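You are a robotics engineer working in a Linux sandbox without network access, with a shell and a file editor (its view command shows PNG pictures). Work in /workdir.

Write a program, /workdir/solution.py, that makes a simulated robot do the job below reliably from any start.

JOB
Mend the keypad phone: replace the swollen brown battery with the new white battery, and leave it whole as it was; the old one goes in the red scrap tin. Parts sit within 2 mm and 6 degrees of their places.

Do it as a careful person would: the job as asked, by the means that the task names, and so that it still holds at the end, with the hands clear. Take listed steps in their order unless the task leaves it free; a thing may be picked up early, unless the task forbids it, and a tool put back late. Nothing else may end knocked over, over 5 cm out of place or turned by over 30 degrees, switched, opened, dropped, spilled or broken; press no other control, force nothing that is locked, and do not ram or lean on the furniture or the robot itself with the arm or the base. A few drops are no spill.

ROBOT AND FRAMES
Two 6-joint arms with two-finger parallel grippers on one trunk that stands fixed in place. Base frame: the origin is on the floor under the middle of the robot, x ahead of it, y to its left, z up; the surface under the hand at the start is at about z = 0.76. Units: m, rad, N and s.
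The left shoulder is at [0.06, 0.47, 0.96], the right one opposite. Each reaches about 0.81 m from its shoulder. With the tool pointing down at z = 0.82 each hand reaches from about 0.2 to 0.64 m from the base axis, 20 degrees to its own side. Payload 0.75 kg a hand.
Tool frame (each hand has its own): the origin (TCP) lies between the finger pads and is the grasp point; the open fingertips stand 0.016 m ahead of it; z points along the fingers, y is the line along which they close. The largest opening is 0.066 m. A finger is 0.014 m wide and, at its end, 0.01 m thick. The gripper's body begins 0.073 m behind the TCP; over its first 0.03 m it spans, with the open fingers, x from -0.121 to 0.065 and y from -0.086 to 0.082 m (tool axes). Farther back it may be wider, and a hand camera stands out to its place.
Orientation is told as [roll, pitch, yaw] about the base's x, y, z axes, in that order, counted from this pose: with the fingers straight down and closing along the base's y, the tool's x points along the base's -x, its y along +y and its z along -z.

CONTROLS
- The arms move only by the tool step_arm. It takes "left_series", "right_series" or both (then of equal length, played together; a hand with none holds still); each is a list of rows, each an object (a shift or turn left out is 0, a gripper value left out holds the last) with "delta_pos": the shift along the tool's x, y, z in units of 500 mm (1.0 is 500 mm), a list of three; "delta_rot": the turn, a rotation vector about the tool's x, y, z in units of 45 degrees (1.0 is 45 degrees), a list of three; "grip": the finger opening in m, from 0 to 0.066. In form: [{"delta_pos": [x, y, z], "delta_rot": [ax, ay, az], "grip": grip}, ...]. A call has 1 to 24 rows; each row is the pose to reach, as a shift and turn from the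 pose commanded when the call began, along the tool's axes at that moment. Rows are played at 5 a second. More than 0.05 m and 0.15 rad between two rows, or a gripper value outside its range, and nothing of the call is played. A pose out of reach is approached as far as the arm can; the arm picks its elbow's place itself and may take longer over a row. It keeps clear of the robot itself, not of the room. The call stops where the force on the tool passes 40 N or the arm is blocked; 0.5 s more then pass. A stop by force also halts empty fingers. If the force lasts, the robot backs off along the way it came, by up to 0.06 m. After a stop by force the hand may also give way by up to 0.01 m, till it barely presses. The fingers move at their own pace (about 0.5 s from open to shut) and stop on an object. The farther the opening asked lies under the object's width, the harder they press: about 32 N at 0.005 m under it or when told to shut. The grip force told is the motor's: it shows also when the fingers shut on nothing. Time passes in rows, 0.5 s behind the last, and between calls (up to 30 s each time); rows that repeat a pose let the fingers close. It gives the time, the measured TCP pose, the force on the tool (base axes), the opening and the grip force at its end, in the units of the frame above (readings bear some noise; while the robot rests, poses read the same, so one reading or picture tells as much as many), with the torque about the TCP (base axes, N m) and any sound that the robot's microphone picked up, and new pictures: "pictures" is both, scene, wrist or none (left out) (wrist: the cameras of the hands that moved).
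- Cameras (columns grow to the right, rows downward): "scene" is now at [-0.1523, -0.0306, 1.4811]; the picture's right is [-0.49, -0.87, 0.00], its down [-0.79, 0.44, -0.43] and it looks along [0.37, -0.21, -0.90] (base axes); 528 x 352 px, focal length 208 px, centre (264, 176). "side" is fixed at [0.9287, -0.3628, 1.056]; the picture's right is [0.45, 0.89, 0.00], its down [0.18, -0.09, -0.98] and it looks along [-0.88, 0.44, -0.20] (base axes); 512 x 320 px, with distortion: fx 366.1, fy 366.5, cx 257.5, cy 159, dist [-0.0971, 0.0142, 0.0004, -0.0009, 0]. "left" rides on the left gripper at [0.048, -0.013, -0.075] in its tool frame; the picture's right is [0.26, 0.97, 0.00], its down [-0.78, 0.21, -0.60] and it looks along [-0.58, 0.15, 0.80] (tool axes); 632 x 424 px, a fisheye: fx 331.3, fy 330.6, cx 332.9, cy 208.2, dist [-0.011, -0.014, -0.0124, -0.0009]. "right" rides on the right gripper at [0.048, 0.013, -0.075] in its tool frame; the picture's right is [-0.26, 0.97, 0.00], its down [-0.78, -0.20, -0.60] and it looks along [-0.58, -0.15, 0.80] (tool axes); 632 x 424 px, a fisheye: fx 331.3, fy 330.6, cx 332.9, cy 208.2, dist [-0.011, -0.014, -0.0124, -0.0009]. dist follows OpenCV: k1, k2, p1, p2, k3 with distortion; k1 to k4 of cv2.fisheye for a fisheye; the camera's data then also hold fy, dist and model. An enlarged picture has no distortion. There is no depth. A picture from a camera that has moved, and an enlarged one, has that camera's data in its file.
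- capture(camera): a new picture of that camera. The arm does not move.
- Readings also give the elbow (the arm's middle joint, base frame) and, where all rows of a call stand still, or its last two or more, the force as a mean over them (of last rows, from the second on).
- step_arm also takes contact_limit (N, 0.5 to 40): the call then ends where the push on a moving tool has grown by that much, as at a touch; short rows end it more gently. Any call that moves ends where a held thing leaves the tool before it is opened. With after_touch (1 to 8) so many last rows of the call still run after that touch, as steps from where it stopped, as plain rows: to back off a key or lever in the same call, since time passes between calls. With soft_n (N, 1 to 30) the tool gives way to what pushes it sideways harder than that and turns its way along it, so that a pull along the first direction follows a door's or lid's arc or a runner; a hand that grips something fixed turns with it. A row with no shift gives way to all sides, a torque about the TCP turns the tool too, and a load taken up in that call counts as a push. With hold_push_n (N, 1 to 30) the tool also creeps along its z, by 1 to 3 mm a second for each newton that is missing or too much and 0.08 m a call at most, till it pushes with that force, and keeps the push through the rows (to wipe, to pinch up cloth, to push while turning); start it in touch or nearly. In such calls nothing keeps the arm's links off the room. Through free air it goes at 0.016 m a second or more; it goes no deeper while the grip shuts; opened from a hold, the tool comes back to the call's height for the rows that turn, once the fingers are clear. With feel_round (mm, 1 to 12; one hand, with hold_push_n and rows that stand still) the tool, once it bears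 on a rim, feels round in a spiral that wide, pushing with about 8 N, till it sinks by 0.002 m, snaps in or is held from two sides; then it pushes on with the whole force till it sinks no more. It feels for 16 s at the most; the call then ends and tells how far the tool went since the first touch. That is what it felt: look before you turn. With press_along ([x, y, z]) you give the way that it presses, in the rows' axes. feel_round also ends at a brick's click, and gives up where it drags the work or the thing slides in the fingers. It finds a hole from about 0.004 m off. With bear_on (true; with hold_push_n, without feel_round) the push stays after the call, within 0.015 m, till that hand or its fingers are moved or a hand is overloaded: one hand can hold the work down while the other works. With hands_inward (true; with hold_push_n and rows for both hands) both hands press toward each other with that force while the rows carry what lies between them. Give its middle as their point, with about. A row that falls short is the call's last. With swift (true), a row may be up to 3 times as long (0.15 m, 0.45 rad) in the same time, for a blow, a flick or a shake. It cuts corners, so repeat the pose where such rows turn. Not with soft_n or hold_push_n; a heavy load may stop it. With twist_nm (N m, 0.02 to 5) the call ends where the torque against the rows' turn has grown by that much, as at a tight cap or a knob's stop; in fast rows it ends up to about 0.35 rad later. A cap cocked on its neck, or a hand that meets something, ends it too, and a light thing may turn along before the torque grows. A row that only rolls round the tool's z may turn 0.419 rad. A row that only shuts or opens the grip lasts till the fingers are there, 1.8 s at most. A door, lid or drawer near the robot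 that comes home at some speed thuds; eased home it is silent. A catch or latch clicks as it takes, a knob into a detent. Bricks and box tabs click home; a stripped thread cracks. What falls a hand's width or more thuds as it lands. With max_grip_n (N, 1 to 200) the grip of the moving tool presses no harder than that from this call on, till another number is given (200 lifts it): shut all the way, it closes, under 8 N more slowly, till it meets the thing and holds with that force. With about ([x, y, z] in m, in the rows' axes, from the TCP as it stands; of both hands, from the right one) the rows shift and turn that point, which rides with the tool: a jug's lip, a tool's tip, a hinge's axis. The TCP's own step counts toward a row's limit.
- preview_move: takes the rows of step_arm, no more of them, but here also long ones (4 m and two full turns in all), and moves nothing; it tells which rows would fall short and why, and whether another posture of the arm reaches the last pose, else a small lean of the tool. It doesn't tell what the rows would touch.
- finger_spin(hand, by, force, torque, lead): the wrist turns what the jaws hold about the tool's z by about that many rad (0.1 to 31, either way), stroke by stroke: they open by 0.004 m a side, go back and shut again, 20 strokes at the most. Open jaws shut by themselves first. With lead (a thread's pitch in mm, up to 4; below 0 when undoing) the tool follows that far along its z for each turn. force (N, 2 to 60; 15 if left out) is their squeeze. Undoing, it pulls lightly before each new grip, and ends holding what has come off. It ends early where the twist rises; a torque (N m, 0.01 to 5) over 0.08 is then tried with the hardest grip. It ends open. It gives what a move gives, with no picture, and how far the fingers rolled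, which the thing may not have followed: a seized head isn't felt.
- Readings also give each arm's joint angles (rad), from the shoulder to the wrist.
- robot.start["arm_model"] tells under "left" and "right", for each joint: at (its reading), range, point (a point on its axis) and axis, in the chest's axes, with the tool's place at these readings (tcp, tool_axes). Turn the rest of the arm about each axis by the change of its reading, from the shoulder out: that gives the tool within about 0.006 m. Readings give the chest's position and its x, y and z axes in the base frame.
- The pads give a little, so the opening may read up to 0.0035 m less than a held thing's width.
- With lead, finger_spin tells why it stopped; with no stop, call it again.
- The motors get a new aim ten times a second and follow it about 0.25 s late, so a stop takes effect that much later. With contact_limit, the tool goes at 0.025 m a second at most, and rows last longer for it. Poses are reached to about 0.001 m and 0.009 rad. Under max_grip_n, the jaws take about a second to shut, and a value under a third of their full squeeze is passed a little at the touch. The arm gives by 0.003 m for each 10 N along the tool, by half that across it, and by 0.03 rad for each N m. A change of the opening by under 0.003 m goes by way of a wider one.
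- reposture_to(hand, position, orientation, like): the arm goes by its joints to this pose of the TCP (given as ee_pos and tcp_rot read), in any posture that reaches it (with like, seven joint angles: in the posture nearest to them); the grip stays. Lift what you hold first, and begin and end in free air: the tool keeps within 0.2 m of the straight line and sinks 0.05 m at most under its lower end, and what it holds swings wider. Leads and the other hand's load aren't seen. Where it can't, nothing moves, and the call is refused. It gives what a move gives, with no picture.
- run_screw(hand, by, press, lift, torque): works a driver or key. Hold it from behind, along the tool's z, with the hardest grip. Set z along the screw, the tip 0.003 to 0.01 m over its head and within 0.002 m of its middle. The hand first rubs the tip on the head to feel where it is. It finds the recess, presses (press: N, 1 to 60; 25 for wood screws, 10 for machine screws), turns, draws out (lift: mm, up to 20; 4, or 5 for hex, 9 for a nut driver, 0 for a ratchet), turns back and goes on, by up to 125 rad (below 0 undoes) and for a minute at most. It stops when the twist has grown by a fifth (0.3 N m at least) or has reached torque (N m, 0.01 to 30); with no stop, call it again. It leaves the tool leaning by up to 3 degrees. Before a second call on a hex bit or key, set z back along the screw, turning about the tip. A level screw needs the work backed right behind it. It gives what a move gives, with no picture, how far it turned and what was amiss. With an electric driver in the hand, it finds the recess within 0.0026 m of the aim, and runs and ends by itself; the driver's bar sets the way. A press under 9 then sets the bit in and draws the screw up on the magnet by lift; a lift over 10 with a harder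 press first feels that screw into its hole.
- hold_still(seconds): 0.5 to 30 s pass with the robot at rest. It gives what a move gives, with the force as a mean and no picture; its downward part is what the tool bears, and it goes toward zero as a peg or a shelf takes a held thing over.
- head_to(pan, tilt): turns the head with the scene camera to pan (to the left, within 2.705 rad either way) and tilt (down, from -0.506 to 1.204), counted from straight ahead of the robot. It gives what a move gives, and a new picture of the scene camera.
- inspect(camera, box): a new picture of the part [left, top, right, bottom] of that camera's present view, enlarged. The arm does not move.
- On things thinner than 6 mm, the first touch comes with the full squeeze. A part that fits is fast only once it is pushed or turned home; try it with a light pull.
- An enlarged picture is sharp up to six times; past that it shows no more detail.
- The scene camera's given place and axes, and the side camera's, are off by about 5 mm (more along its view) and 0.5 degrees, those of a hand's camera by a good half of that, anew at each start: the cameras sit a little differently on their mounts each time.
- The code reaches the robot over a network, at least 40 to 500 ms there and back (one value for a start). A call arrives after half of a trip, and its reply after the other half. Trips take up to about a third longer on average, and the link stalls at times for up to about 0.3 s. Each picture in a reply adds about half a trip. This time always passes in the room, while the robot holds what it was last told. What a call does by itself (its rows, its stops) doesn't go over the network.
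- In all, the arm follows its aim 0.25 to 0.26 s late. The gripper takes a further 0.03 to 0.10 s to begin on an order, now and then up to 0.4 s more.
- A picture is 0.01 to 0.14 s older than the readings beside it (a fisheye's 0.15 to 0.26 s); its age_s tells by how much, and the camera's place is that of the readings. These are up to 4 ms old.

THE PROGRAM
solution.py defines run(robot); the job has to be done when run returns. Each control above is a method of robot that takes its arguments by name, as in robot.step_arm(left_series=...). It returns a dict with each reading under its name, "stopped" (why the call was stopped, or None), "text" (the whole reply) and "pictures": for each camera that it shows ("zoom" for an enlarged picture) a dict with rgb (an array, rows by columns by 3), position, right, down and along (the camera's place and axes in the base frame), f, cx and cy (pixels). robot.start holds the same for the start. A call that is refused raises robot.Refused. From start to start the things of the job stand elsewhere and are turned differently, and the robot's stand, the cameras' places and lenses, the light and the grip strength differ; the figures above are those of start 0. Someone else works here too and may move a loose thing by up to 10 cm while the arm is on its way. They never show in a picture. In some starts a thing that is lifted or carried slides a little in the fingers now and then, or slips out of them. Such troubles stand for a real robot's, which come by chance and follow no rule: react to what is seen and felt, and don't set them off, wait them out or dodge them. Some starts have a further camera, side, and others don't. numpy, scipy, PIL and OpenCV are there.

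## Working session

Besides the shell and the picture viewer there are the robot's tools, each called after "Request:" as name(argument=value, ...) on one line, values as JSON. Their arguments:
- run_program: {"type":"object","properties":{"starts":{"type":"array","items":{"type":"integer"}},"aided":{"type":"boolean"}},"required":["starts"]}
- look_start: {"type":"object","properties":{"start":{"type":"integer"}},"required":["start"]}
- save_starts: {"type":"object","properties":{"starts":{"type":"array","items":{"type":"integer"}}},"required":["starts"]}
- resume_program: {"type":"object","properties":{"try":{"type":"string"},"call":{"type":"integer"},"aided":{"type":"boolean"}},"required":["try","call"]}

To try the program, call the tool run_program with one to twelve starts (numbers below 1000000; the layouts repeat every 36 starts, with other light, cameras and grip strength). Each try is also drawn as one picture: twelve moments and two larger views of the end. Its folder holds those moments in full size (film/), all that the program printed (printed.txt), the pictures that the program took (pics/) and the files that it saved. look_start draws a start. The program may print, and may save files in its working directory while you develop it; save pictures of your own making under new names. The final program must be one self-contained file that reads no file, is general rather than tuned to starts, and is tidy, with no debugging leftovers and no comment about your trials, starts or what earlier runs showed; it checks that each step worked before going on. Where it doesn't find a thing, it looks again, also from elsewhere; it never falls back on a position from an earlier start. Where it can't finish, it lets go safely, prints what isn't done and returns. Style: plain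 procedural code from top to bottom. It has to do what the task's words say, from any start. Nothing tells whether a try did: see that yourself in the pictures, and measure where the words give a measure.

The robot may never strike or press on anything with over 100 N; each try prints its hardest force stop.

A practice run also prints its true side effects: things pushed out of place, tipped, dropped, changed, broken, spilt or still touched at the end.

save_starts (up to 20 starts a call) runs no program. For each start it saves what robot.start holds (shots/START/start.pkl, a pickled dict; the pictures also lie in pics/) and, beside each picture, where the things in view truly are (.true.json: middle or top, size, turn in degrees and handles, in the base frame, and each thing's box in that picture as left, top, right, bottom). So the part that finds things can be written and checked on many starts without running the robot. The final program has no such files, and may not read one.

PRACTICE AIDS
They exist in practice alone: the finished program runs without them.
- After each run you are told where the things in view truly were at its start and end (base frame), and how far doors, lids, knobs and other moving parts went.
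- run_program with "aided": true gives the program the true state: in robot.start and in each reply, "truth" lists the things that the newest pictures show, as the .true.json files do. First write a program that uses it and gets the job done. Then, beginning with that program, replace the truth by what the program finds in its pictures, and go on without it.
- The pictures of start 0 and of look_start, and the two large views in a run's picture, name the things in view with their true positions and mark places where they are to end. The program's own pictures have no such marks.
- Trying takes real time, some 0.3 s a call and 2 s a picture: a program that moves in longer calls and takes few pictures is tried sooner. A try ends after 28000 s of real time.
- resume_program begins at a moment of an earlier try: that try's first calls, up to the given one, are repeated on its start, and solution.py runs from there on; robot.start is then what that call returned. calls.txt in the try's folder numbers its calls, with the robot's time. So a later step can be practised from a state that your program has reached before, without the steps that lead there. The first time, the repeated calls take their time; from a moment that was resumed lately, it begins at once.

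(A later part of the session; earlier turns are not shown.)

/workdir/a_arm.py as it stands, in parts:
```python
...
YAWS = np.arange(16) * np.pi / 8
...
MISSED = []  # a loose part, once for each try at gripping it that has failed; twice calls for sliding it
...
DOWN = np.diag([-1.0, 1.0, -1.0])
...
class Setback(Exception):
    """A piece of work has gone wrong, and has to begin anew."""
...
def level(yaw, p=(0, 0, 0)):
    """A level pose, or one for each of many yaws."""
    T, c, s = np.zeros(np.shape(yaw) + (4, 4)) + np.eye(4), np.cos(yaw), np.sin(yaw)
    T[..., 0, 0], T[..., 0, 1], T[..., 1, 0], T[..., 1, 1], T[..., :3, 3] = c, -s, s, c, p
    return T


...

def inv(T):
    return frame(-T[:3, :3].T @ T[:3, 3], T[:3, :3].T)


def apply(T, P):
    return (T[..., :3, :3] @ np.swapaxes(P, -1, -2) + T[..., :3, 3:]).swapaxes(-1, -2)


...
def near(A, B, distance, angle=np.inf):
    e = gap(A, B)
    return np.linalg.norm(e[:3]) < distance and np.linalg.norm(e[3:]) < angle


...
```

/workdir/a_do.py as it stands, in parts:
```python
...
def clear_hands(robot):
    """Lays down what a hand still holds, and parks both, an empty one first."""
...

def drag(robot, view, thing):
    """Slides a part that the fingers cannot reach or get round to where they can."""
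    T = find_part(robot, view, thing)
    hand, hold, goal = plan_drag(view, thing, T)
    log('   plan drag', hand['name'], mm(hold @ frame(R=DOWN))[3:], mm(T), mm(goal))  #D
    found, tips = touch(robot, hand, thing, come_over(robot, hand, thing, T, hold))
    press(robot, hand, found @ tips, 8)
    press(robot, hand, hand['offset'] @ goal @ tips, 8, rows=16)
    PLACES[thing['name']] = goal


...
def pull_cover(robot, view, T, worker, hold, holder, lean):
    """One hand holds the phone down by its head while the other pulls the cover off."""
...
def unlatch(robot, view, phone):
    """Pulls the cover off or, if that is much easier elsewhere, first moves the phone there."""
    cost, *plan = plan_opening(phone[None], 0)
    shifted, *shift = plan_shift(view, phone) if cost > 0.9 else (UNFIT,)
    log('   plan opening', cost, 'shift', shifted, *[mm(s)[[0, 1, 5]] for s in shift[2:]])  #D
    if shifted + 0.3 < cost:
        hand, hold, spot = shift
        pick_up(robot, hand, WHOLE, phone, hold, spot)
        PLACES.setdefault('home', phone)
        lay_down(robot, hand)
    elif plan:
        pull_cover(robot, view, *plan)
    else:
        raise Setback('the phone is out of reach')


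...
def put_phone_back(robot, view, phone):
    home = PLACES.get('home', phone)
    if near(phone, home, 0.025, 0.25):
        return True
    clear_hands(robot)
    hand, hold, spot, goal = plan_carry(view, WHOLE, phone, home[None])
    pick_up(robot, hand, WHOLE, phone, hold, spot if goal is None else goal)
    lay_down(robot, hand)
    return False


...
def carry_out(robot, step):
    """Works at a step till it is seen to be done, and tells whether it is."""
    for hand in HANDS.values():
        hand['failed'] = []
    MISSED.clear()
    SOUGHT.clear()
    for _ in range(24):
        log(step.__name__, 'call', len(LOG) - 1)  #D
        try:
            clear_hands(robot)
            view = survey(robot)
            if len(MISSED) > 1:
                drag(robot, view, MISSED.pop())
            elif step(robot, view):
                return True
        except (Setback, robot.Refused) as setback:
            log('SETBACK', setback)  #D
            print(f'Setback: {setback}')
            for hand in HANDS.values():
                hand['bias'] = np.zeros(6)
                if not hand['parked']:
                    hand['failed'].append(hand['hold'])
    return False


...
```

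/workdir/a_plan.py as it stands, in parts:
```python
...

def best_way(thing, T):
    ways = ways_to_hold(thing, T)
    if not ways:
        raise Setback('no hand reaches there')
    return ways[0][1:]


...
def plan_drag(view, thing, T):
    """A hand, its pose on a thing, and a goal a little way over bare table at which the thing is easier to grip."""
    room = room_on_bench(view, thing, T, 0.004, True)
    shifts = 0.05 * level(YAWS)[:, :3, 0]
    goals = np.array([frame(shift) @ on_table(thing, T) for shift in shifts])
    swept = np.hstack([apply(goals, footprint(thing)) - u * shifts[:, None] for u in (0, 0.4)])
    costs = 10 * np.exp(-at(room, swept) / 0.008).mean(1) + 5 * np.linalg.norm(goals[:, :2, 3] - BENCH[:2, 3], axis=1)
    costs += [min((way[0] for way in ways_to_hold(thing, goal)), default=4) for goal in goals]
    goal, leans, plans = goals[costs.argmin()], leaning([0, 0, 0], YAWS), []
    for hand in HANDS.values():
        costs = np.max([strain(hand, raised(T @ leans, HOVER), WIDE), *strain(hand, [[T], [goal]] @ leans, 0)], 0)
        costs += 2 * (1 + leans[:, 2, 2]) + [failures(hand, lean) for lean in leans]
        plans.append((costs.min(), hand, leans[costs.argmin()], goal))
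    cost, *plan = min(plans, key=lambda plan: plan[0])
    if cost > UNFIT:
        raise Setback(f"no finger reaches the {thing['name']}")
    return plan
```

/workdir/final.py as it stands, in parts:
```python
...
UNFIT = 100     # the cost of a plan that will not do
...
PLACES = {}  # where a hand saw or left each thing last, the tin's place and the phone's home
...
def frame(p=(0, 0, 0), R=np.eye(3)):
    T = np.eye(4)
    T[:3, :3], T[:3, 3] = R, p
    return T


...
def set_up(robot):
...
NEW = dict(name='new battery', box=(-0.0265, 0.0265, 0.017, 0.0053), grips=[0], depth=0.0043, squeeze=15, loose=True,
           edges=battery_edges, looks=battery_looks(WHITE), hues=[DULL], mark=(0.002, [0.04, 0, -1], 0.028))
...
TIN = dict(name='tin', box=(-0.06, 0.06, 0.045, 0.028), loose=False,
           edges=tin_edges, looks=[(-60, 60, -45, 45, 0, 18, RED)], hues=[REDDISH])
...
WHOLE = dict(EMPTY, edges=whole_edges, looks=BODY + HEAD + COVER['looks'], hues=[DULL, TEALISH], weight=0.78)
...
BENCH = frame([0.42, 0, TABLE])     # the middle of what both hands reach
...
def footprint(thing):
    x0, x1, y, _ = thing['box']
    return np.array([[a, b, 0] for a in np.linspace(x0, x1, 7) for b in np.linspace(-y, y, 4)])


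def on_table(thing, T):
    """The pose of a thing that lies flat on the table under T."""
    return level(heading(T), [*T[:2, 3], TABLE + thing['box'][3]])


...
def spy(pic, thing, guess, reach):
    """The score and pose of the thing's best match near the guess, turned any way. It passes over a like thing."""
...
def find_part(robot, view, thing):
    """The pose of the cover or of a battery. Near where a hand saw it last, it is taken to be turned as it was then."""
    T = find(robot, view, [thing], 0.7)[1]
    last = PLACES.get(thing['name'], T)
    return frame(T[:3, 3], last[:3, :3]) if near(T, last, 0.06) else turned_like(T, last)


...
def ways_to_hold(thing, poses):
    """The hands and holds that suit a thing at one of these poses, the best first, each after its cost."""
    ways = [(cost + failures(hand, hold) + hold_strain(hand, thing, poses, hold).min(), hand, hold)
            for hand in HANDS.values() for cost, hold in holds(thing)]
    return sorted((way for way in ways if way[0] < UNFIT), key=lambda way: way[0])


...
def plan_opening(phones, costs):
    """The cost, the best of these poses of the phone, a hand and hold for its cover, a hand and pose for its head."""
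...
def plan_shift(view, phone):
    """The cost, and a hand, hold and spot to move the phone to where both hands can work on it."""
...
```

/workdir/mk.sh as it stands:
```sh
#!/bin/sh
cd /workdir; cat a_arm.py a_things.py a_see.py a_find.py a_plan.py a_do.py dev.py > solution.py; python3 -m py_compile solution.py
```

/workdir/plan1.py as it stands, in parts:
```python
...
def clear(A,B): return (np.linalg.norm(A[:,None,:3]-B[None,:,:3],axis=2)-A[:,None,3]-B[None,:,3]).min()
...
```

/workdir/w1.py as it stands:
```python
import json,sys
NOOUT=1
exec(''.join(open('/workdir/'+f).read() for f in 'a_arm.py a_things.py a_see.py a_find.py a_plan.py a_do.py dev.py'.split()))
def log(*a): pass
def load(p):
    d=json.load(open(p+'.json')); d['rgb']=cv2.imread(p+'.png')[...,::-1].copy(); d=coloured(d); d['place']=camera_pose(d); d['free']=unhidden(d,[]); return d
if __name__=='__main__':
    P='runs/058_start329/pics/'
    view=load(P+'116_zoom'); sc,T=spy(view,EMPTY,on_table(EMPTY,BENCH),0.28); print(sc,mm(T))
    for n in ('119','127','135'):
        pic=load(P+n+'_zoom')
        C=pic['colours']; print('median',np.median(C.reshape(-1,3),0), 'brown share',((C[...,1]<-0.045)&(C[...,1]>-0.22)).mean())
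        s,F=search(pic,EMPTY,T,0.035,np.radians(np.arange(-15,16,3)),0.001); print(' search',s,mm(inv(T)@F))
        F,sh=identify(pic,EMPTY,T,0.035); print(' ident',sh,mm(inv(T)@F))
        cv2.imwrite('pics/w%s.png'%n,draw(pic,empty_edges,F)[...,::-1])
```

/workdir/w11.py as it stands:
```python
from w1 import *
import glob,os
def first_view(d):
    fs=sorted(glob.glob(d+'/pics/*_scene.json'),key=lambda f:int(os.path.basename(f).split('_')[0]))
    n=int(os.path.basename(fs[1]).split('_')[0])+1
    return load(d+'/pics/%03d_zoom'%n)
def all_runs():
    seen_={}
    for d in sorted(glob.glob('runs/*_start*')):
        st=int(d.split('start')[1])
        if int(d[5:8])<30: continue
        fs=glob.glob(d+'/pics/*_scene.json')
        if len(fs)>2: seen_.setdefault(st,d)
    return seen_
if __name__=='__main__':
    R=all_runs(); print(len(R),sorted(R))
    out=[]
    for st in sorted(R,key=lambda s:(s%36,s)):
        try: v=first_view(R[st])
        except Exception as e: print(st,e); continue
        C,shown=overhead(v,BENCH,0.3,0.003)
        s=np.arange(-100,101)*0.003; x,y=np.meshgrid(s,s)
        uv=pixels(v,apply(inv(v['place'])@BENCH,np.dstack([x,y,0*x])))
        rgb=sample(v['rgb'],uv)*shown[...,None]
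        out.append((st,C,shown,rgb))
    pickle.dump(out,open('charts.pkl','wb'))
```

```bash
cd /workdir; export OMP_NUM_THREADS=1; ls shots | tr '\n' ' '; echo; ls -d runs/*start{14,50,86,338,410,446,374} 2>/dev/null; cat shots/518/pics/000_scene.true.json | head -60; cat runs/076_start446/printed.txt | head -5; cat dev.py | head -80
```

```text
0 1 10 11 12 13 14 15 16 17 18 19 2 20 21 22 23 24 25 26 27 28 29 3 30 31 32 33 337 34 35 4 5 500 501 502 503 504 505 506 507 508 509 510 511 512 513 514 515 516 517 518 519 520 521 522 523 524 525 526 527 528 529 530 531 532 533 534 535 536 537 538 539 6 7 8 9 
runs/035_start14
runs/037_start14
runs/046_start50
runs/048_start50
runs/049_start50
runs/049_start86
runs/059_start338
runs/072_start374
runs/074_start410
runs/076_start446
{"time_s": 0.0, "things": [{"name": "black keypad phone", "centre": [0.5, -0.062, 0.768], "size": [0.05, 0.116, 0.016], "yaw": -130.0, "tilt": 0, "foot_top_z": [0.76, 0.776], "box": [266, 156, 287, 176]}, {"name": "new white battery", "centre": [0.539, 0.12, 0.765], "size": [0.034, 0.053, 0.006], "yaw": 15.0, "tilt": 5, "foot_top_z": [0.76, 0.77], "box": [234, 156, 246, 164]}, {"name": "teal battery cover", "centre": [0.486, -0.05, 0.772], "size": [0.05, 0.079, 0.008], "yaw": -130.0, "tilt": 0, "foot_top_z": [0.768, 0.776], "box": [266, 160, 283, 175]}, {"name": "tin", "top": [0.463, -0.217, 0.764], "size": [0.084, 0.114], "yaw": -129.0}, {"name": "red scrap tin", "centre": [0.463, -0.217, 0.774], "size": [0.09, 0.12, 0.028], "yaw": -129.0, "tilt": 0, "foot_top_z": [0.76, 0.788], "box": [295, 157, 324, 184]}, {"name": "battery rest", "centre": [0.558, 0.051, 0.766], "size": [0.07, 0.086, 0.012], "yaw": -134.0, "tilt": 0, "foot_top_z": [0.76, 0.772], "box": [245, 151, 264, 166]}, {"name": "soldering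 iron power button", "centre": [0.573, -0.382, 0.796], "handles": [[0.573, -0.382, 0.797]], "moves": "slides", "axis": [0.0, 0.0, -1.0], "now": -0.0, "shut_open": [0.0, 0.002]}]}Setback: the phone is out of reach
Setback: the phone is out of reach
Setback: the phone is out of reach
Setback: the phone is out of reach
Setback: the phone is out of reach


import pickle, atexit
np.set_printoptions(suppress=True, linewidth=200, precision=2)
LOG=[]; SEEN=[]; VIEWS=[]; MOVES=[]
OUT=open('out.txt','a') if 'NOOUT' not in globals() else None
def log(*a): print(*[round(float(v),3) if isinstance(v,(float,np.floating)) else v for v in a],file=OUT,flush=True)
def pack(pic): return dict({k:v for k,v in pic.items() if k not in('colours','free','rgb')},png=cv2.imencode('.png',pic['rgb'])[1])
def unpack(pic): return dict(pic,rgb=cv2.imdecode(pic['png'],1))
class Rec:
    def __init__(s,robot): s.r=robot; s.start=robot.start; s.Refused=robot.Refused; LOG.append(('start',{},robot.start,{})); s.truth={t['name']:t for t in robot.start.get('truth',[])}
    def __getattr__(s,n):
        f=getattr(s.r,n)
        def g(**k):
            c={h:{a:(b['name'] if a=='load' and b else b) for a,b in v.items()} for h,v in HANDS.items()}
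            o=f(**k); LOG.append((n,k,dict(o,pictures={a:pack(b) for a,b in o.get('pictures',{}).items() if k.get('camera')=='scene' or n=='head_to'}),c))
            s.truth.update({t['name']:t for t in o.get('truth',[])})
            x=extra(o)
            if x and n not in('inspect','capture','head_to'): log('   call',len(LOG)-1,n,x[:250])
            if k.get('camera')=='scene':
                for t in o.get('truth',[]):
                    if t['name'] in('black keypad phone','teal battery cover','new white battery','swollen brown battery','red scrap tin'): log('      truth',t['name'],t['centre'],(t['yaw']+270)%360-180,t['tilt'])
            return o
        return g
KEEP=('clock','left_','right_','chest','head pan','left joints allow','right joints allow')
def extra(r): return ' | '.join(l for l in r['text'].split('\n') if not l.startswith(KEEP))
def true_frame(robot,name,z):
    t=robot.truth[name]; return frame([*t['centre'][:2],z],turn([0,0,np.radians(t['yaw']+90)]))
def mm(T): return np.r_[T[:3,3]*1000,np.degrees(turn_of(T[:3,:3]))]
def tip_in(hand,T): return mm(inv(T)@hand['pose']@frame(TIP,DOWN))
def draw(pic,edges,T,k=1,im=None):
    if im is None: im=cv2.resize(pic['rgb'],None,fx=k,fy=k,interpolation=cv2.INTER_CUBIC)
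    L=inv(pic['place'])@T; E=edges(inv(L)[:3,3]); u=pixels(pic,apply(L,E[:,:3])); uv=(u+0.5)*k-0.5
    f,n,s=edge_steps(pic,L,E,2); ok=(np.abs(((u-f)*n).sum(1))<1)&(s>0.024); fr=sample(pic['free'],u[None])[0]>0.99
    for p,o,v in zip(uv,ok,fr):
        if np.abs(p).max()<5000: cv2.circle(im,(int(round(p[0]*16)),int(round(p[1]*16))),22,((0,255,0) if o else (255,0,0)) if v else (0,0,255),-1,cv2.LINE_AA,4)
    return im
def model_name(thing): return next((k for k in('COVER','NEW','OLD','TIN','EMPTY','WITH_OLD','WITH_NEW','WHOLE') if globals()[k] is thing),'other')
def seen(pic,edges,guess,T,share):
    if OUT is None: return
    name={'cover_edges':'COVER','battery_edges':'BATT','tin_edges':'TIN','empty_edges':'EMPTY','loaded_edges':'LOADED','whole_edges':'WHOLE'}.get(edges.__name__,edges.__name__)
    n=len(SEEN); SEEN.append(dict(pic=pack(pic),free=np.packbits(pic['free']>0.5),name=name,guess=guess,T=T,share=share,call=len(LOG)-1))
    log('   seen',n,'call',len(LOG)-1,name,float(share),'d',mm(inv(guess)@T))
    cv2.imwrite('seen%03d.jpg'%n,draw(pic,edges,T)[...,::-1],[1,88])
def dump():
    pickle.dump(LOG,open('log.pkl','wb')); pickle.dump(SEEN,open('seen.pkl','wb')); pickle.dump(VIEWS,open('views.pkl','wb')); pickle.dump(MOVES,open('moves.pkl','wb'))
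def hd(hold):
    R=hold[:3,:3]@DOWN; f=R[1,1]<0; x=apply(hold,TIP[None])[0,0]; return '%s%+.2f'%('E' if abs(R[1,1])<0.5 else 'F' if f else 'n',np.arcsin(-R[2,0]))+('' if abs(x)<1e-4 else '@%.0f'%(1000*x))
if 'run' in globals():
    job=run
    def run(robot):
        try: job(Rec(robot))
        finally: dump()
```

```bash
cd /workdir; export OMP_NUM_THREADS=1; python3 w21.py $(ls -d runs/*start{14,50,86,338,410,446,374} 2>/dev/null | sed 's#runs/##' | awk -F_ '$1>=30') 2>&1 | tail -50
```

```text
Traceback (most recent call last):
  File "/workdir/w21.py", line 6, in <module>
    view=first_view('runs/'+d); PLACES.clear()
  File "/workdir/w11.py", line 5, in first_view
    n=int(os.path.basename(fs[1]).split('_')[0])+1
                           ~~^^^
IndexError: list index out of range
```

```bash
cd /workdir; export OMP_NUM_THREADS=1; cat > w22.py <<'EOF'
from w11 import *
class R: start=pickle.load(open('runs/069_start350/log.pkl','rb'))[0][2]
set_up(R)
def truth(l):
    t={x['name']:x for x in json.load(open('shots/%d/pics/000_scene.true.json'%(504+l)))['things']}
    return t
def views():
    out={}
    for d in sorted(glob.glob('runs/07[3-6]_start*')):
        out[int(d.split('start')[1])%36]=d
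    return out
if __name__=='__main__':
  V=views(); E=[]
  for l in ([int(a) for a in sys.argv[1:]] or range(36)):
    view=first_view(V[l]); PLACES.clear(); t=truth(l)
    c=t['teal battery cover']['centre']
    tin=spy(view,TIN,on_table(TIN,BENCH),0.28)[1]; s,phone=spy(view,WHOLE,on_table(WHOLE,BENCH),0.28)
    err=phone[:3,3]-c; err[2]=0
    row=[]
    for dx,dy in ((0,0),(0.012,0),(0.025,0),(0.012,0.015),(0.012,-0.015),(-0.025,0)):
        S=frame([dx,dy,0]-err); v=dict(view,place=S@view['place']); PLACES['tin']=S@tin; P=S@phone
        op=plan_opening(P[None],0)[0]; W=ways_to_hold(WHOLE,P)
        sh=plan_shift(v,P)[0] if op>0.9 else 0
        row.append('%4.1f/%4.1f/%d%s'%(min(op,99),min(sh,99),len(W),'!' if min(op,sh or 999)>=UNFIT else ' '))
    print('%2d'%l,mm(phone)[[0,1,5]].round(),'err',(err[:2]*1000).round(),' '.join(row),flush=True)
EOF
(timeout 560 python3 w22.py $(seq 0 17) > o1.txt 2>&1 &) ; timeout 560 python3 w22.py $(seq 18 35) > o2.txt 2>&1; sleep 5; cat o1.txt o2.txt
```

```text
 0 [425. -36. -30.] err [10.  6.]  0.5/ 0.0/36   0.6/ 0.0/30   0.8/ 0.0/24   0.7/ 0.0/28   0.7/ 0.0/32   0.5/ 0.0/39 
 1 [415. 114. -15.] err [-3. -0.] 99.0/ 0.5/24  99.0/ 0.5/24  99.0/ 0.5/20  99.0/ 0.5/24  99.0/ 0.5/20  99.0/ 0.5/28 
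 2 [389. -38.   9.] err [4. 2.] 99.0/ 0.4/26  99.0/ 0.5/23  99.0/ 0.5/21  99.0/ 0.5/24  99.0/ 0.5/20   2.0/ 0.4/36 
 3 [470. -67. -36.] err [ 9. -9.]  1.3/ 1.2/21   1.9/ 1.5/17  99.0/ 2.0/9   1.3/ 2.1/5  99.0/ 1.2/21   0.7/ 0.0/32 
 4 [399. -29.   0.] err [-9.  6.] 99.0/ 0.6/26  99.0/ 0.7/20  99.0/ 0.7/19  99.0/ 0.7/24  99.0/ 0.6/21   1.5/ 0.6/28 
 5 [404. -60.  -6.] err [-2.  1.]  2.1/ 0.5/25   2.7/ 0.5/21  99.0/ 0.5/20   2.2/ 0.5/23  99.0/ 0.5/24   1.3/ 0.4/32 
 6 [356. -91.   3.] err [10. -4.] 99.0/ 0.7/31  99.0/ 0.7/28  99.0/ 0.7/28   2.6/ 0.7/29  99.0/ 0.6/31  99.0/ 0.7/31 
 7 [407.   1.  45.] err [ 11. -12.]  0.5/ 0.0/42   0.6/ 0.0/38   0.9/ 0.7/31   0.5/ 0.0/40   0.8/ 0.0/29   0.5/ 0.0/46 
 8 [335.   8. -27.] err [ 2. 11.]  1.0/ 0.5/52   0.8/ 0.0/47   0.6/ 0.0/46   0.9/ 0.0/50   0.8/ 0.0/48   1.2/ 0.5/50 
 9 [375. -68. -12.] err [ -0. -13.]  0.7/ 0.0/36   0.9/ 0.0/34   1.1/ 0.5/28   0.9/ 0.0/32   1.2/ 0.5/31   1.1/ 0.5/41 
10 [317. -15.  21.] err [-7.  7.]  1.6/ 0.5/52   1.5/ 0.5/44   1.1/ 0.5/44   1.3/ 0.5/48   1.6/ 0.5/44   1.6/ 0.5/53 
11 [381. -21.  -3.] err [-7. -6.] 51.8/ 0.7/32  52.4/ 0.7/28  99.0/ 0.7/26  99.0/ 0.8/30  51.9/ 0.7/28   1.3/ 0.6/36 
12 [ 458. -175.   27.] err [ 4. 12.] 99.0/ 1.2/13  99.0/ 1.3/14  99.0/ 1.4/13  99.0/ 1.5/15  99.0/ 1.0/11  99.0/ 1.1/17 
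13 [492.  64.  -3.] err [7. 5.] 99.0/ 2.1/12  99.0/ 2.0/12  99.0/ 2.2/8  99.0/ 1.9/12  99.0/ 2.3/8  99.0/ 1.6/16 
14 [505. -56. -42.] err [19. -6.]  1.9/ 2.2/1   2.5/ 2.4/1  99.0/99.0/0! 99.0/ 2.1/1  99.0/99.0/0!  1.0/ 1.1/25 
15 [365.  43.  18.] err [1. 8.]  0.6/ 0.0/40   0.6/ 0.0/40   0.7/ 0.0/34   0.5/ 0.0/36   0.7/ 0.0/36   1.0/ 0.7/47 
16 [438. -29.  33.] err [-1.  2.]  1.2/ 0.5/12   1.5/ 0.5/12  52.0/ 0.6/12   1.2/ 0.6/12  52.0/ 0.5/12   1.0/ 0.5/16 
17 [ 434. -143.    9.] err [-9.  5.] 99.0/ 0.7/24  99.0/ 0.7/24  99.0/ 0.8/20  99.0/ 0.6/24  99.0/ 0.8/24  99.0/ 0.6/28 
18 [324. -12.   3.] err [4. 4.] 99.0/ 0.5/44  99.0/ 0.5/44   2.0/ 0.5/44  99.0/ 0.5/48  99.0/ 0.5/44  52.6/ 0.6/48 
19 [388.   7.   9.] err [ 1. -3.]  1.2/ 0.7/34   1.6/ 0.8/28  52.1/ 0.8/28   1.3/ 0.7/32  52.0/ 0.7/28   1.1/ 0.7/40 
20 [297. -19.  -6.] err [-10.   1.]  1.9/ 0.7/49   2.1/ 0.7/46  52.3/ 0.7/48  52.7/ 0.7/46   1.7/ 0.6/45   1.6/ 0.7/51 
21 [372.  33.  -6.] err [2. 2.] 51.9/ 0.7/32  52.6/ 0.6/32  99.0/ 0.6/28  52.4/ 0.6/26  52.2/ 0.7/36   2.0/ 0.7/40 
22 [367. -45. -12.] err [ 5. -4.]  0.8/ 0.0/40   0.7/ 0.0/38   0.9/ 0.0/32   0.9/ 0.0/36   0.7/ 0.0/36   1.3/ 0.6/43 
23 [422. -98.   6.] err [6. 7.] 99.0/ 0.5/24  99.0/ 0.5/24  99.0/ 0.6/20  99.0/ 0.6/20  99.0/ 0.5/24  99.0/ 0.5/28 
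24 [387.  63.  -3.] err [10.  6.]  1.9/ 0.5/27   2.5/ 0.5/25  53.4/ 0.5/21  99.0/ 0.5/24  52.2/ 0.5/26   1.8/ 0.5/36 
25 [451.  17. -45.] err [16.  2.] 99.0/ 1.6/6  99.0/ 1.9/7  99.0/ 2.2/6  99.0/ 1.6/6  99.0/ 2.0/5   1.0/ 1.4/12 
26 [467. -54.   6.] err [-4. -3.] 99.0/ 0.6/12  99.0/ 0.7/12  99.0/ 0.9/8  99.0/ 0.9/8  99.0/ 0.6/12  99.0/ 0.5/16 
27 [447. -52.   0.] err [13. -6.] 99.0/ 0.6/17  99.0/ 0.6/16  99.0/ 0.6/12  99.0/ 0.6/13  99.0/ 0.6/16  52.9/ 0.5/23 
28 [389. -18.  12.] err [ 5. 14.] 51.9/ 0.7/28  99.0/ 0.7/26  99.0/ 0.7/19  51.9/ 1.0/28  99.0/ 0.6/20   1.4/ 0.6/38 
29 [445. -72.  36.] err [5. 4.] 52.5/ 0.6/12  99.0/ 0.7/12  99.0/ 0.7/11  52.3/ 0.7/13  99.0/ 0.7/10   1.8/ 0.5/17 
30 [328. -37.  15.] err [ 8. -5.] 52.8/ 0.6/46  99.0/ 0.6/44   1.6/ 0.6/40  52.4/ 0.6/48  99.0/ 0.6/40   2.0/ 0.6/52 
31 [379. -75.   6.] err [-15.  -3.] 99.0/ 0.5/24  99.0/ 0.5/24  99.0/ 0.5/20  99.0/ 0.5/20  99.0/ 0.5/24  99.0/ 0.4/28 
32 [330.  -3. -45.] err [-1. -3.]  0.5/ 0.0/51   0.5/ 0.0/46   0.6/ 0.0/46   0.6/ 0.0/48   0.5/ 0.0/47   0.7/ 0.0/51 
33 [458. -39. -51.] err [7. 5.] 99.0/ 1.1/31  99.0/ 1.5/25  99.0/ 2.4/2  99.0/ 1.7/5  99.0/ 1.4/29  99.0/ 0.9/36 
34 [317. -20.  24.] err [-12.  -1.]  1.3/ 0.5/48   1.2/ 0.5/48   0.8/ 0.0/44   1.1/ 0.5/50   1.2/ 0.5/46   1.5/ 0.5/54 
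35 [431.  23.  -3.] err [2. 2.] 99.0/ 0.8/18  99.0/ 0.8/15  99.0/ 1.0/13  99.0/ 0.8/17  99.0/ 1.0/18  99.0/ 0.7/26 
```

```bash
cd /workdir; python3 - <<'EOF'
import re
p=open('a_plan.py').read(); d=open('a_do.py').read()
def rep(s,a,b):
    assert s.count(a)==1,(s.count(a),a); return s.replace(a,b)
p=rep(p,'''def best_way(thing, T):
''','''def difficulty(thing, T):
    """The cost of the best way to hold a thing at T, or a high one if there is none."""
    return min((way[0] for way in ways_to_hold(thing, T)), default=4)


def best_way(thing, T):
''')
p=rep(p,'''    shifts = 0.05 * level(YAWS)[:, :3, 0]
    goals = np.array([frame(shift) @ on_table(thing, T) for shift in shifts])
    swept = np.hstack([apply(goals, footprint(thing)) - u * shifts[:, None] for u in (0, 0.4)])
''','''    goals = around(on_table(thing, T), 0.05)
    swept = np.hstack([apply(around(on_table(thing, T), distance), footprint(thing)) for distance in (0.03, 0.05)])
''')
p=rep(p,'''    costs += [min((way[0] for way in ways_to_hold(thing, goal)), default=4) for goal in goals]
''','''    costs += [difficulty(thing, goal) for goal in goals]
''')
d=rep(d,'''def drag(robot, view, thing):
    """Slides a part that the fingers cannot reach or get round to where they can."""
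    T = find_part(robot, view, thing)
''','''def drag(robot, view, thing, T):
    """Slides a thing that the fingers cannot reach or get round to where they can."""
''')
d=rep(d,'''    """Pulls the cover off or, if that is much easier elsewhere, first moves the phone there."""''','''    """Pulls the cover off or, if that is much easier elsewhere, first slides or carries the phone there."""''')
d=rep(d,'''    if shifted + 0.3 < cost:
        hand, hold, spot = shift
''','''    if min(cost, shifted) > 5:
        PLACES.setdefault('home', phone)
        drag(robot, view, WHOLE, phone)
    elif shifted + 0.3 < cost:
        hand, hold, spot = shift
''')
d=rep(d,'''    elif plan:
        pull_cover(robot, view, *plan)
    else:
        raise Setback('the phone is out of reach')
''','''    else:
        pull_cover(robot, view, *plan)
''')
d=rep(d,'''    home = PLACES.get('home', phone)
    if near(phone, home, 0.025, 0.25):
        return True
    clear_hands(robot)
''','''    """Tells whether the phone is at its home. If not, takes it there or, at the edge of reach, just beside it."""
    home = PLACES.get('home', phone)
    if near(phone, home, 0.032, 0.25):
        return True
    clear_hands(robot)
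    if difficulty(WHOLE, home) > 3:
        home = min(around(home, 0.02), key=lambda T: difficulty(WHOLE, T))
''')
d=rep(d,'''                drag(robot, view, MISSED.pop())
''','''                part = MISSED.pop()
                drag(robot, view, part, find_part(robot, view, part))
''')
a=open('a_arm.py').read()
a=rep(a,'''def inv(T):
''','''def around(T, distance):
    """T, shifted by this distance each way along the table."""
    return np.array([frame(shift) @ T for shift in distance * level(YAWS)[:, :3, 0]])


def inv(T):
''')
open('a_plan.py','w').write(p); open('a_do.py','w').write(d); open('a_arm.py','w').write(a)
EOF
export OMP_NUM_THREADS=1; cat > w23.py <<'EOF'
from w22 import *
V=views()
for l in map(int,sys.argv[1:]):
    view=first_view(V[l]); PLACES.clear(); t=truth(l)
    c=t['teal battery cover']['centre']
    tin=spy(view,TIN,on_table(TIN,BENCH),0.28)[1]; s,phone=spy(view,WHOLE,on_table(WHOLE,BENCH),0.28)
    err=phone[:3,3]-c; err[2]=0
    for dx,dy in ((0,0),(0.012,0),(0.025,0),(0.035,0),(0.012,0.015),(0.012,-0.015),(0.025,-0.02)):
        S=frame([dx,dy,0]-err); v=dict(view,place=S@view['place']); PLACES['tin']=S@tin; P=S@phone
        D=difficulty(WHOLE,P); H=min(around(P,0.02),key=lambda T:difficulty(WHOLE,T))
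        try: h,o,g=plan_drag(v,WHOLE,P); dr=(h['name'],mm(o@frame(R=DOWN))[3:].round(),(mm(g)-mm(P))[:2].round(),round(float(plan_opening(g[None],0)[0]),1),round(float(plan_shift(v,g)[0]),1))
        except Setback as e: dr=e
        print(l,dx,dy,'diff %.2f'%D,'beside',(mm(H)-mm(P))[:2].round(),'%.2f'%difficulty(WHOLE,H),'NEW there %.2f'%difficulty(NEW,H),'drag',dr,flush=True)
EOF
python3 w23.py 14 > o1.txt & python3 w23.py 3 33 25 > o2.txt; wait; cat o1.txt o2.txt
```

```text
14 0 0 diff 3.11 beside [-14. -14.] 0.81 NEW there 0.54 drag ('right', array([  19.,   28., -154.]), array([-50.,   0.]), 0.6, 0.7)
14 0.012 0 diff 3.48 beside [-14. -14.] 1.40 NEW there 0.70 drag ('right', array([  19.,   28., -154.]), array([-46., -19.]), 1.2, 0.8)
14 0.025 0 diff 4.00 beside [-14.  14.] 2.96 NEW there 0.49 drag ('right', array([  24.,   16., -111.]), array([-46., -19.]), 1.7, 1.0)
14 0.035 0 diff 4.00 beside [-14.  14.] 3.20 NEW there 0.54 drag ('right', array([ 23.,   9., -44.]), array([-46., -19.]), 100.0, 1.1)
14 0.012 0.015 diff 2.96 beside [-14.  14.] 1.55 NEW there 0.31 drag ('right', array([  24.,   16., -111.]), array([-46., -19.]), 0.9, 0.9)
14 0.012 -0.015 diff 4.00 beside [-14. -14.] 0.72 NEW there 0.51 drag ('right', array([ 14.,  21., -66.]), array([-50.,   0.]), 1.0, 0.8)
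14 0.025 -0.02 diff 4.00 beside [-14. -14.] 1.06 NEW there 0.78 drag ('right', array([ 14.,  21., -66.]), array([-46., -19.]), 100.0, 0.9)
3 0 0 diff 0.63 beside [  0. -20.] 0.31 NEW there 0.16 drag ('right', array([ 11.,   5., -45.]), array([-46.,  19.]), 0.6, 54.1)
3 0.012 0 diff 1.06 beside [  0. -20.] 0.57 NEW there 0.27 drag ('right', array([ 11.,   5., -45.]), array([-46.,  19.]), 0.6, 54.3)
3 0.025 0 diff 1.74 beside [  0. -20.] 0.95 NEW there 0.50 drag ('right', array([ 11.,   5., -45.]), array([-46.,  19.]), 0.6, 100.0)
3 0.035 0 diff 4.00 beside [ -8. -18.] 1.38 NEW there 0.64 drag ('right', array([  19.,   28., -154.]), array([-46.,  19.]), 0.8, 100.0)
3 0.012 0.015 diff 2.80 beside [  0. -20.] 1.03 NEW there 0.60 drag ('right', array([ 11.,   5., -45.]), array([-46.,  19.]), 0.6, 2.8)
3 0.012 -0.015 diff 0.53 beside [  0. -20.] 0.28 NEW there 0.14 drag ('right', array([ 11.,   5., -45.]), array([-46.,  19.]), 0.6, 54.7)
3 0.025 -0.02 diff 0.77 beside [  0. -20.] 0.45 NEW there 0.19 drag ('right', array([   9.,   14., -157.]), array([-46.,  19.]), 0.8, 57.7)
33 0 0 diff 0.47 beside [-20.   0.] 0.17 NEW there 0.17 drag ('right', array([   6.,   14., -134.]), array([-46.,  19.]), 100.0, 2.4)
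33 0.012 0 diff 0.92 beside [-20.   0.] 0.35 NEW there 0.25 drag ('right', array([   6.,   14., -134.]), array([-46.,  19.]), 100.0, 2.6)
33 0.025 0 diff 2.80 beside [-20.   0.] 0.70 NEW there 0.31 drag ('right', array([  19.,   28., -154.]), array([-46.,  19.]), 100.0, 3.2)
33 0.035 0 diff 2.92 beside [-18.  -8.] 1.07 NEW there 0.53 drag ('right', array([  12.,   28., -133.]), array([-46.,  19.]), 100.0, 3.6)
33 0.012 0.015 diff 1.15 beside [-20.   0.] 0.71 NEW there 0.21 drag ('right', array([  12.,   28., -133.]), array([-46.,  19.]), 100.0, 54.1)
33 0.012 -0.015 diff 0.44 beside [-20.   0.] 0.15 NEW there 0.15 drag ('right', array([   6.,   14., -134.]), array([-46.,  19.]), 100.0, 2.7)
33 0.025 -0.02 diff 0.74 beside [-20.   0.] 0.26 NEW there 0.22 drag ('right', array([   6.,   14., -134.]), array([-46.,  19.]), 100.0, 3.4)
25 0 0 diff 0.23 beside [-14.  14.] 0.18 NEW there 0.04 drag ('left', array([  28.,  -12., -133.]), array([-19., -46.]), 0.7, 1.6)
25 0.012 0 diff 0.28 beside [-14.  14.] 0.20 NEW there 0.07 drag ('left', array([  28.,  -12., -133.]), array([-19., -46.]), 0.9, 1.8)
25 0.025 0 diff 0.43 beside [-14.  14.] 0.22 NEW there 0.09 drag ('left', array([  28.,  -12., -133.]), array([-19., -46.]), 1.3, 2.0)
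25 0.035 0 diff 0.62 beside [-14.  14.] 0.24 NEW there 0.09 drag ('left', array([  28.,  -12., -133.]), array([-35., -35.]), 1.2, 2.7)
25 0.012 0.015 diff 0.22 beside [-14.  14.] 0.15 NEW there 0.03 drag ('left', array([  14.,   -6., -134.]), array([-35., -35.]), 0.8, 2.0)
25 0.012 -0.015 diff 0.51 beside [-14.  14.] 0.23 NEW there 0.09 drag ('right', array([ 20.,  13., -22.]), array([-19., -46.]), 0.8, 1.7)
25 0.025 -0.02 diff 0.72 beside [-14.  14.] 0.34 NEW there 0.10 drag ('right', array([ 14.,  21., -66.]), array([-19., -46.]), 1.1, 2.0)
```

```bash
cd /workdir; grep -H "plan opening" runs/0[5-7]*/out.txt | awk '{c=$4; s=$6; m=(c<s)?c:s; if (m>2.2) print $0}' | cut -c1-150 | head -40; grep -h "plan opening" runs/0[5-7]*/out.txt | wc -l
```

```text
runs/072_start374/out.txt:   plan opening 100 shift 2.689 [425. -60. -39.]
61
```

```bash
cd /workdir; ./mk.sh
```

```text
(no output)
```

Request:
run_program(starts=[446,445,435,482])

```text
start 446: the program ran to its end; ended at 780 s after 300 calls; force stops 1, the hardest at 40 N; side effects: none; picture: runs/077_start446/film.png
truly, at the start (base frame, m): black keypad phone middle [0.5, -0.063, 0.768], turned -130.0 degrees; new white battery middle [0.539, 0.12, 0.765], turned 15.0 degrees; teal battery cover middle [0.486, -0.051, 0.772], turned -130.0 degrees; tin top [0.463, -0.217, 0.764], turned -129.0 degrees; red scrap tin middle [0.463, -0.217, 0.774], turned -129.0 degrees; battery rest middle [0.559, 0.051, 0.766], turned -134.0 degrees; power bank button middle [0.614, -0.325, 0.779], slid to -0.0 (shut 0.0, open 0.002); charging board middle [0.665, -0.184, 0.763], turned -131.0 degrees; cordless soldering iron middle [0.62, -0.43, 0.786], turned -45.0 degrees
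truly, at the end (base frame, m): black keypad phone middle [0.486, -0.069, 0.768], turned -126.0 degrees; new white battery middle [0.47, -0.057, 0.77], turned -126.0 degrees; teal battery cover middle [0.471, -0.058, 0.772], turned -126.0 degrees; swollen brown battery middle [0.458, -0.209, 0.767], turned -37.0 degrees; tin top [0.46, -0.214, 0.764], turned -129.0 degrees; red scrap tin middle [0.46, -0.214, 0.774], turned -129.0 degrees; soldering iron power button middle [0.573, -0.382, 0.796], slid to -0.0 (shut 0.0, open 0.002); cordless soldering iron middle [0.62, -0.43, 0.786], turned -45.0 degrees; power bank button middle [0.614, -0.325, 0.779], slid to -0.0 (shut 0.0, open 0.002); soldering iron rest middle [0.607, -0.416, 0.774], turned -45.0 degrees; wireless power bank middle [0.689, -0.364, 0.769], turned -135.0 degrees
truly, parts that move: power bank button slides from 0 (shut) to 2 (open) mm: -0 at the start, -0 to -0 on the way, -0 at the end; soldering iron power button slides from 0 (shut) to 2 (open) mm: -0 at the start, -0 to -0 on the way, -0 at the end; charger power button slides from 0 (shut) to 2 (open) mm: -0 at the start, -0 to -0 on the way, -0 at the end; charger lid turns from 0 (shut) to 105 (open) degrees: -0 at the start, -0 to -0 on the way, -0 at the end; hot plate dial turns from -50 (shut) to 50 (open) degrees: -50 at the start, -50 to -50 on the way, -50 at the end
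Setback: the left arm stopped short: stopped in row 10 (left hand): the held thing left the tool; the commanded pose is now the measured one
Setback: the new battery is out of reach
Setback: the left arm stopped short: stopped in row 9 (left hand): the force on the tool passed its limit at 40 N (the readings are from after the stop); the commanded pose is now the measured one
The phone is mended.

start 445: the program ran to its end; ended at 831 s after 297 calls; force stops 0; side effects: none; picture: runs/077_start445/film.png
truly, at the start (base frame, m): black keypad phone middle [0.504, 0.058, 0.768], turned -91.0 degrees; new white battery middle [0.353, 0.076, 0.763], turned -113.0 degrees; teal battery cover middle [0.485, 0.059, 0.772], turned -91.0 degrees; tin top [0.439, -0.074, 0.764], turned 166.0 degrees; red scrap tin middle [0.439, -0.074, 0.774], turned 166.0 degrees; battery rest middle [0.456, 0.161, 0.766], turned -110.0 degrees; charging board middle [0.65, 0.09, 0.763], turned -86.0 degrees; power bank button middle [0.714, -0.045, 0.779], slid to -0.0 (shut 0.0, open 0.002); soldering iron power button middle [0.725, -0.115, 0.796], slid to -0.0 (shut 0.0, open 0.002)
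truly, at the end (base frame, m): black keypad phone middle [0.508, 0.067, 0.768], turned -89.0 degrees; new white battery middle [0.488, 0.067, 0.77], turned -89.0 degrees; teal battery cover middle [0.489, 0.066, 0.772], turned -89.0 degrees; swollen brown battery middle [0.449, -0.062, 0.767], turned 55.0 degrees; tin top [0.439, -0.074, 0.764], turned 166.0 degrees; battery rest middle [0.457, 0.161, 0.766], turned -110.0 degrees; red scrap tin middle [0.439, -0.074, 0.774], turned 166.0 degrees; red opened phone middle [0.635, 0.42, 0.764], turned -90.0 degrees
truly, parts that move: power bank button slides from 0 (shut) to 2 (open) mm: -0 at the start, -0 to -0 on the way, -0 at the end; soldering iron power button slides from 0 (shut) to 2 (open) mm: -0 at the start, -0 to -0 on the way, -0 at the end; charger lid turns from 0 (shut) to 105 (open) degrees: -0 at the start, -0 to -0 on the way, -0 at the end; hot plate dial turns from -50 (shut) to 50 (open) degrees: -50 at the start, -50 to -50 on the way, -50 at the end; charger power button slides from 0 (shut) to 2 (open) mm: -0 at the start, -0 to -0 on the way, -0 at the end; hot plate power button slides from 0 (shut) to 2 (open) mm: -0 at the start, -0 to -0 on the way, -0 at the end
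Setback: the phone is not where it was
Setback: the left hand is held up over the new battery
Setback: the left hand is held up over the new battery
Setback: the cover lies otherwise than it seemed
The phone is mended.

start 435: the program ran to its end; ended at 1693 s after 639 calls; force stops 0; side effects: none; picture: runs/077_start435/film.png
truly, at the start (base frame, m): black keypad phone middle [0.476, -0.069, 0.768], turned -125.0 degrees; new white battery middle [0.531, 0.109, 0.765], turned -51.0 degrees; teal battery cover middle [0.461, -0.058, 0.772], turned -125.0 degrees; tin top [0.384, -0.135, 0.764], turned 55.0 degrees; red scrap tin middle [0.384, -0.135, 0.774], turned 55.0 degrees; battery rest middle [0.557, 0.046, 0.766], turned -111.0 degrees; soldering iron power button middle [0.573, -0.382, 0.796], slid to -0.0 (shut 0.0, open 0.002); charging board middle [0.665, -0.184, 0.763], turned -131.0 degrees; cordless soldering iron middle [0.62, -0.43, 0.786], turned -45.0 degrees
truly, at the end (base frame, m): black keypad phone middle [0.481, -0.067, 0.768], turned -126.0 degrees; new white battery middle [0.466, -0.055, 0.77], turned -126.0 degrees; teal battery cover middle [0.466, -0.056, 0.772], turned -126.0 degrees; swollen brown battery middle [0.39, -0.135, 0.767], turned -13.0 degrees; tin top [0.392, -0.133, 0.764], turned 55.0 degrees; red scrap tin middle [0.392, -0.133, 0.774], turned 55.0 degrees; soldering iron power button middle [0.573, -0.382, 0.796], slid to -0.0 (shut 0.0, open 0.002); cordless soldering iron middle [0.62, -0.43, 0.786], turned -45.0 degrees; power bank button middle [0.614, -0.325, 0.779], slid to -0.0 (shut 0.0, open 0.002); soldering iron rest middle [0.607, -0.416, 0.774], turned -45.0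 degrees; wireless power bank middle [0.689, -0.364, 0.769], turned -135.0 degrees
truly, parts that move: soldering iron power button slides from 0 (shut) to 2 (open) mm: -0 at the start, -0 to -0 on the way, -0 at the end; power bank button slides from 0 (shut) to 2 (open) mm: -0 at the start, -0 to -0 on the way, -0 at the end; charger lid turns from 0 (shut) to 105 (open) degrees: -0 at the start, -0 to -0 on the way, -0 at the end; hot plate dial turns from -50 (shut) to 50 (open) degrees: -50 at the start, -50 to -50 on the way, -50 at the end; charger power button slides from 0 (shut) to 2 (open) mm: -0 at the start, -0 to -0 on the way, -0 at the end
Setback: the new battery is out of reach
Setback: the new battery is out of reach
Setback: the new battery is not where it was
Setback: the new battery is out of reach
Setback: the new battery is out of reach
Setback: the new battery is out of reach
Setback: the new battery is out of reach
Setback: the new battery is not where it was
Setback: the new battery is out of reach
The phone is mended.

start 482: the program ran to its end; ended at 808 s after 331 calls; force stops 0; side effects: none; picture: runs/077_start482/film.png
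truly, at the start (base frame, m): black keypad phone middle [0.5, -0.063, 0.768], turned -130.0 degrees; new white battery middle [0.539, 0.12, 0.765], turned 15.0 degrees; teal battery cover middle [0.486, -0.051, 0.772], turned -130.0 degrees; tin top [0.463, -0.217, 0.764], turned -129.0 degrees; red scrap tin middle [0.463, -0.217, 0.774], turned -129.0 degrees; battery rest middle [0.559, 0.051, 0.766], turned -134.0 degrees; power bank button middle [0.614, -0.325, 0.779], slid to -0.0 (shut 0.0, open 0.002)
truly, at the end (base frame, m): black keypad phone middle [0.49, -0.07, 0.768], turned -126.0 degrees; new white battery middle [0.474, -0.058, 0.77], turned -125.0 degrees; teal battery cover middle [0.475, -0.059, 0.772], turned -126.0 degrees; swollen brown battery middle [0.462, -0.21, 0.767], turned 165.0 degrees; tin top [0.46, -0.215, 0.764], turned -129.0 degrees; red scrap tin middle [0.46, -0.215, 0.774], turned -129.0 degrees; cordless soldering iron middle [0.62, -0.43, 0.786], turned -45.0 degrees; power bank button middle [0.614, -0.325, 0.779], slid to -0.0 (shut 0.0, open 0.002); soldering iron rest middle [0.607, -0.416, 0.774], turned -45.0 degrees; wireless power bank middle [0.689, -0.364, 0.769], turned -135.0 degrees
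truly, parts that move: power bank button slides from 0 (shut) to 2 (open) mm: -0 at the start, -0 to -0 on the way, -0 at the end; soldering iron power button slides from 0 (shut) to 2 (open) mm: -0 at the start, -0 to -0 on the way, -0 at the end; charger power button slides from 0 (shut) to 2 (open) mm: -0 at the start, -0 to -0 on the way, -0 at the end; charger lid turns from 0 (shut) to 105 (open) degrees: -0 at the start, -0 to -0 on the way, -0 at the end; hot plate dial turns from -50 (shut) to 50 (open) degrees: -50 at the start, -50 to -50 on the way, -50 at the end
Setback: the new battery is not where it was
The phone is mended.
```

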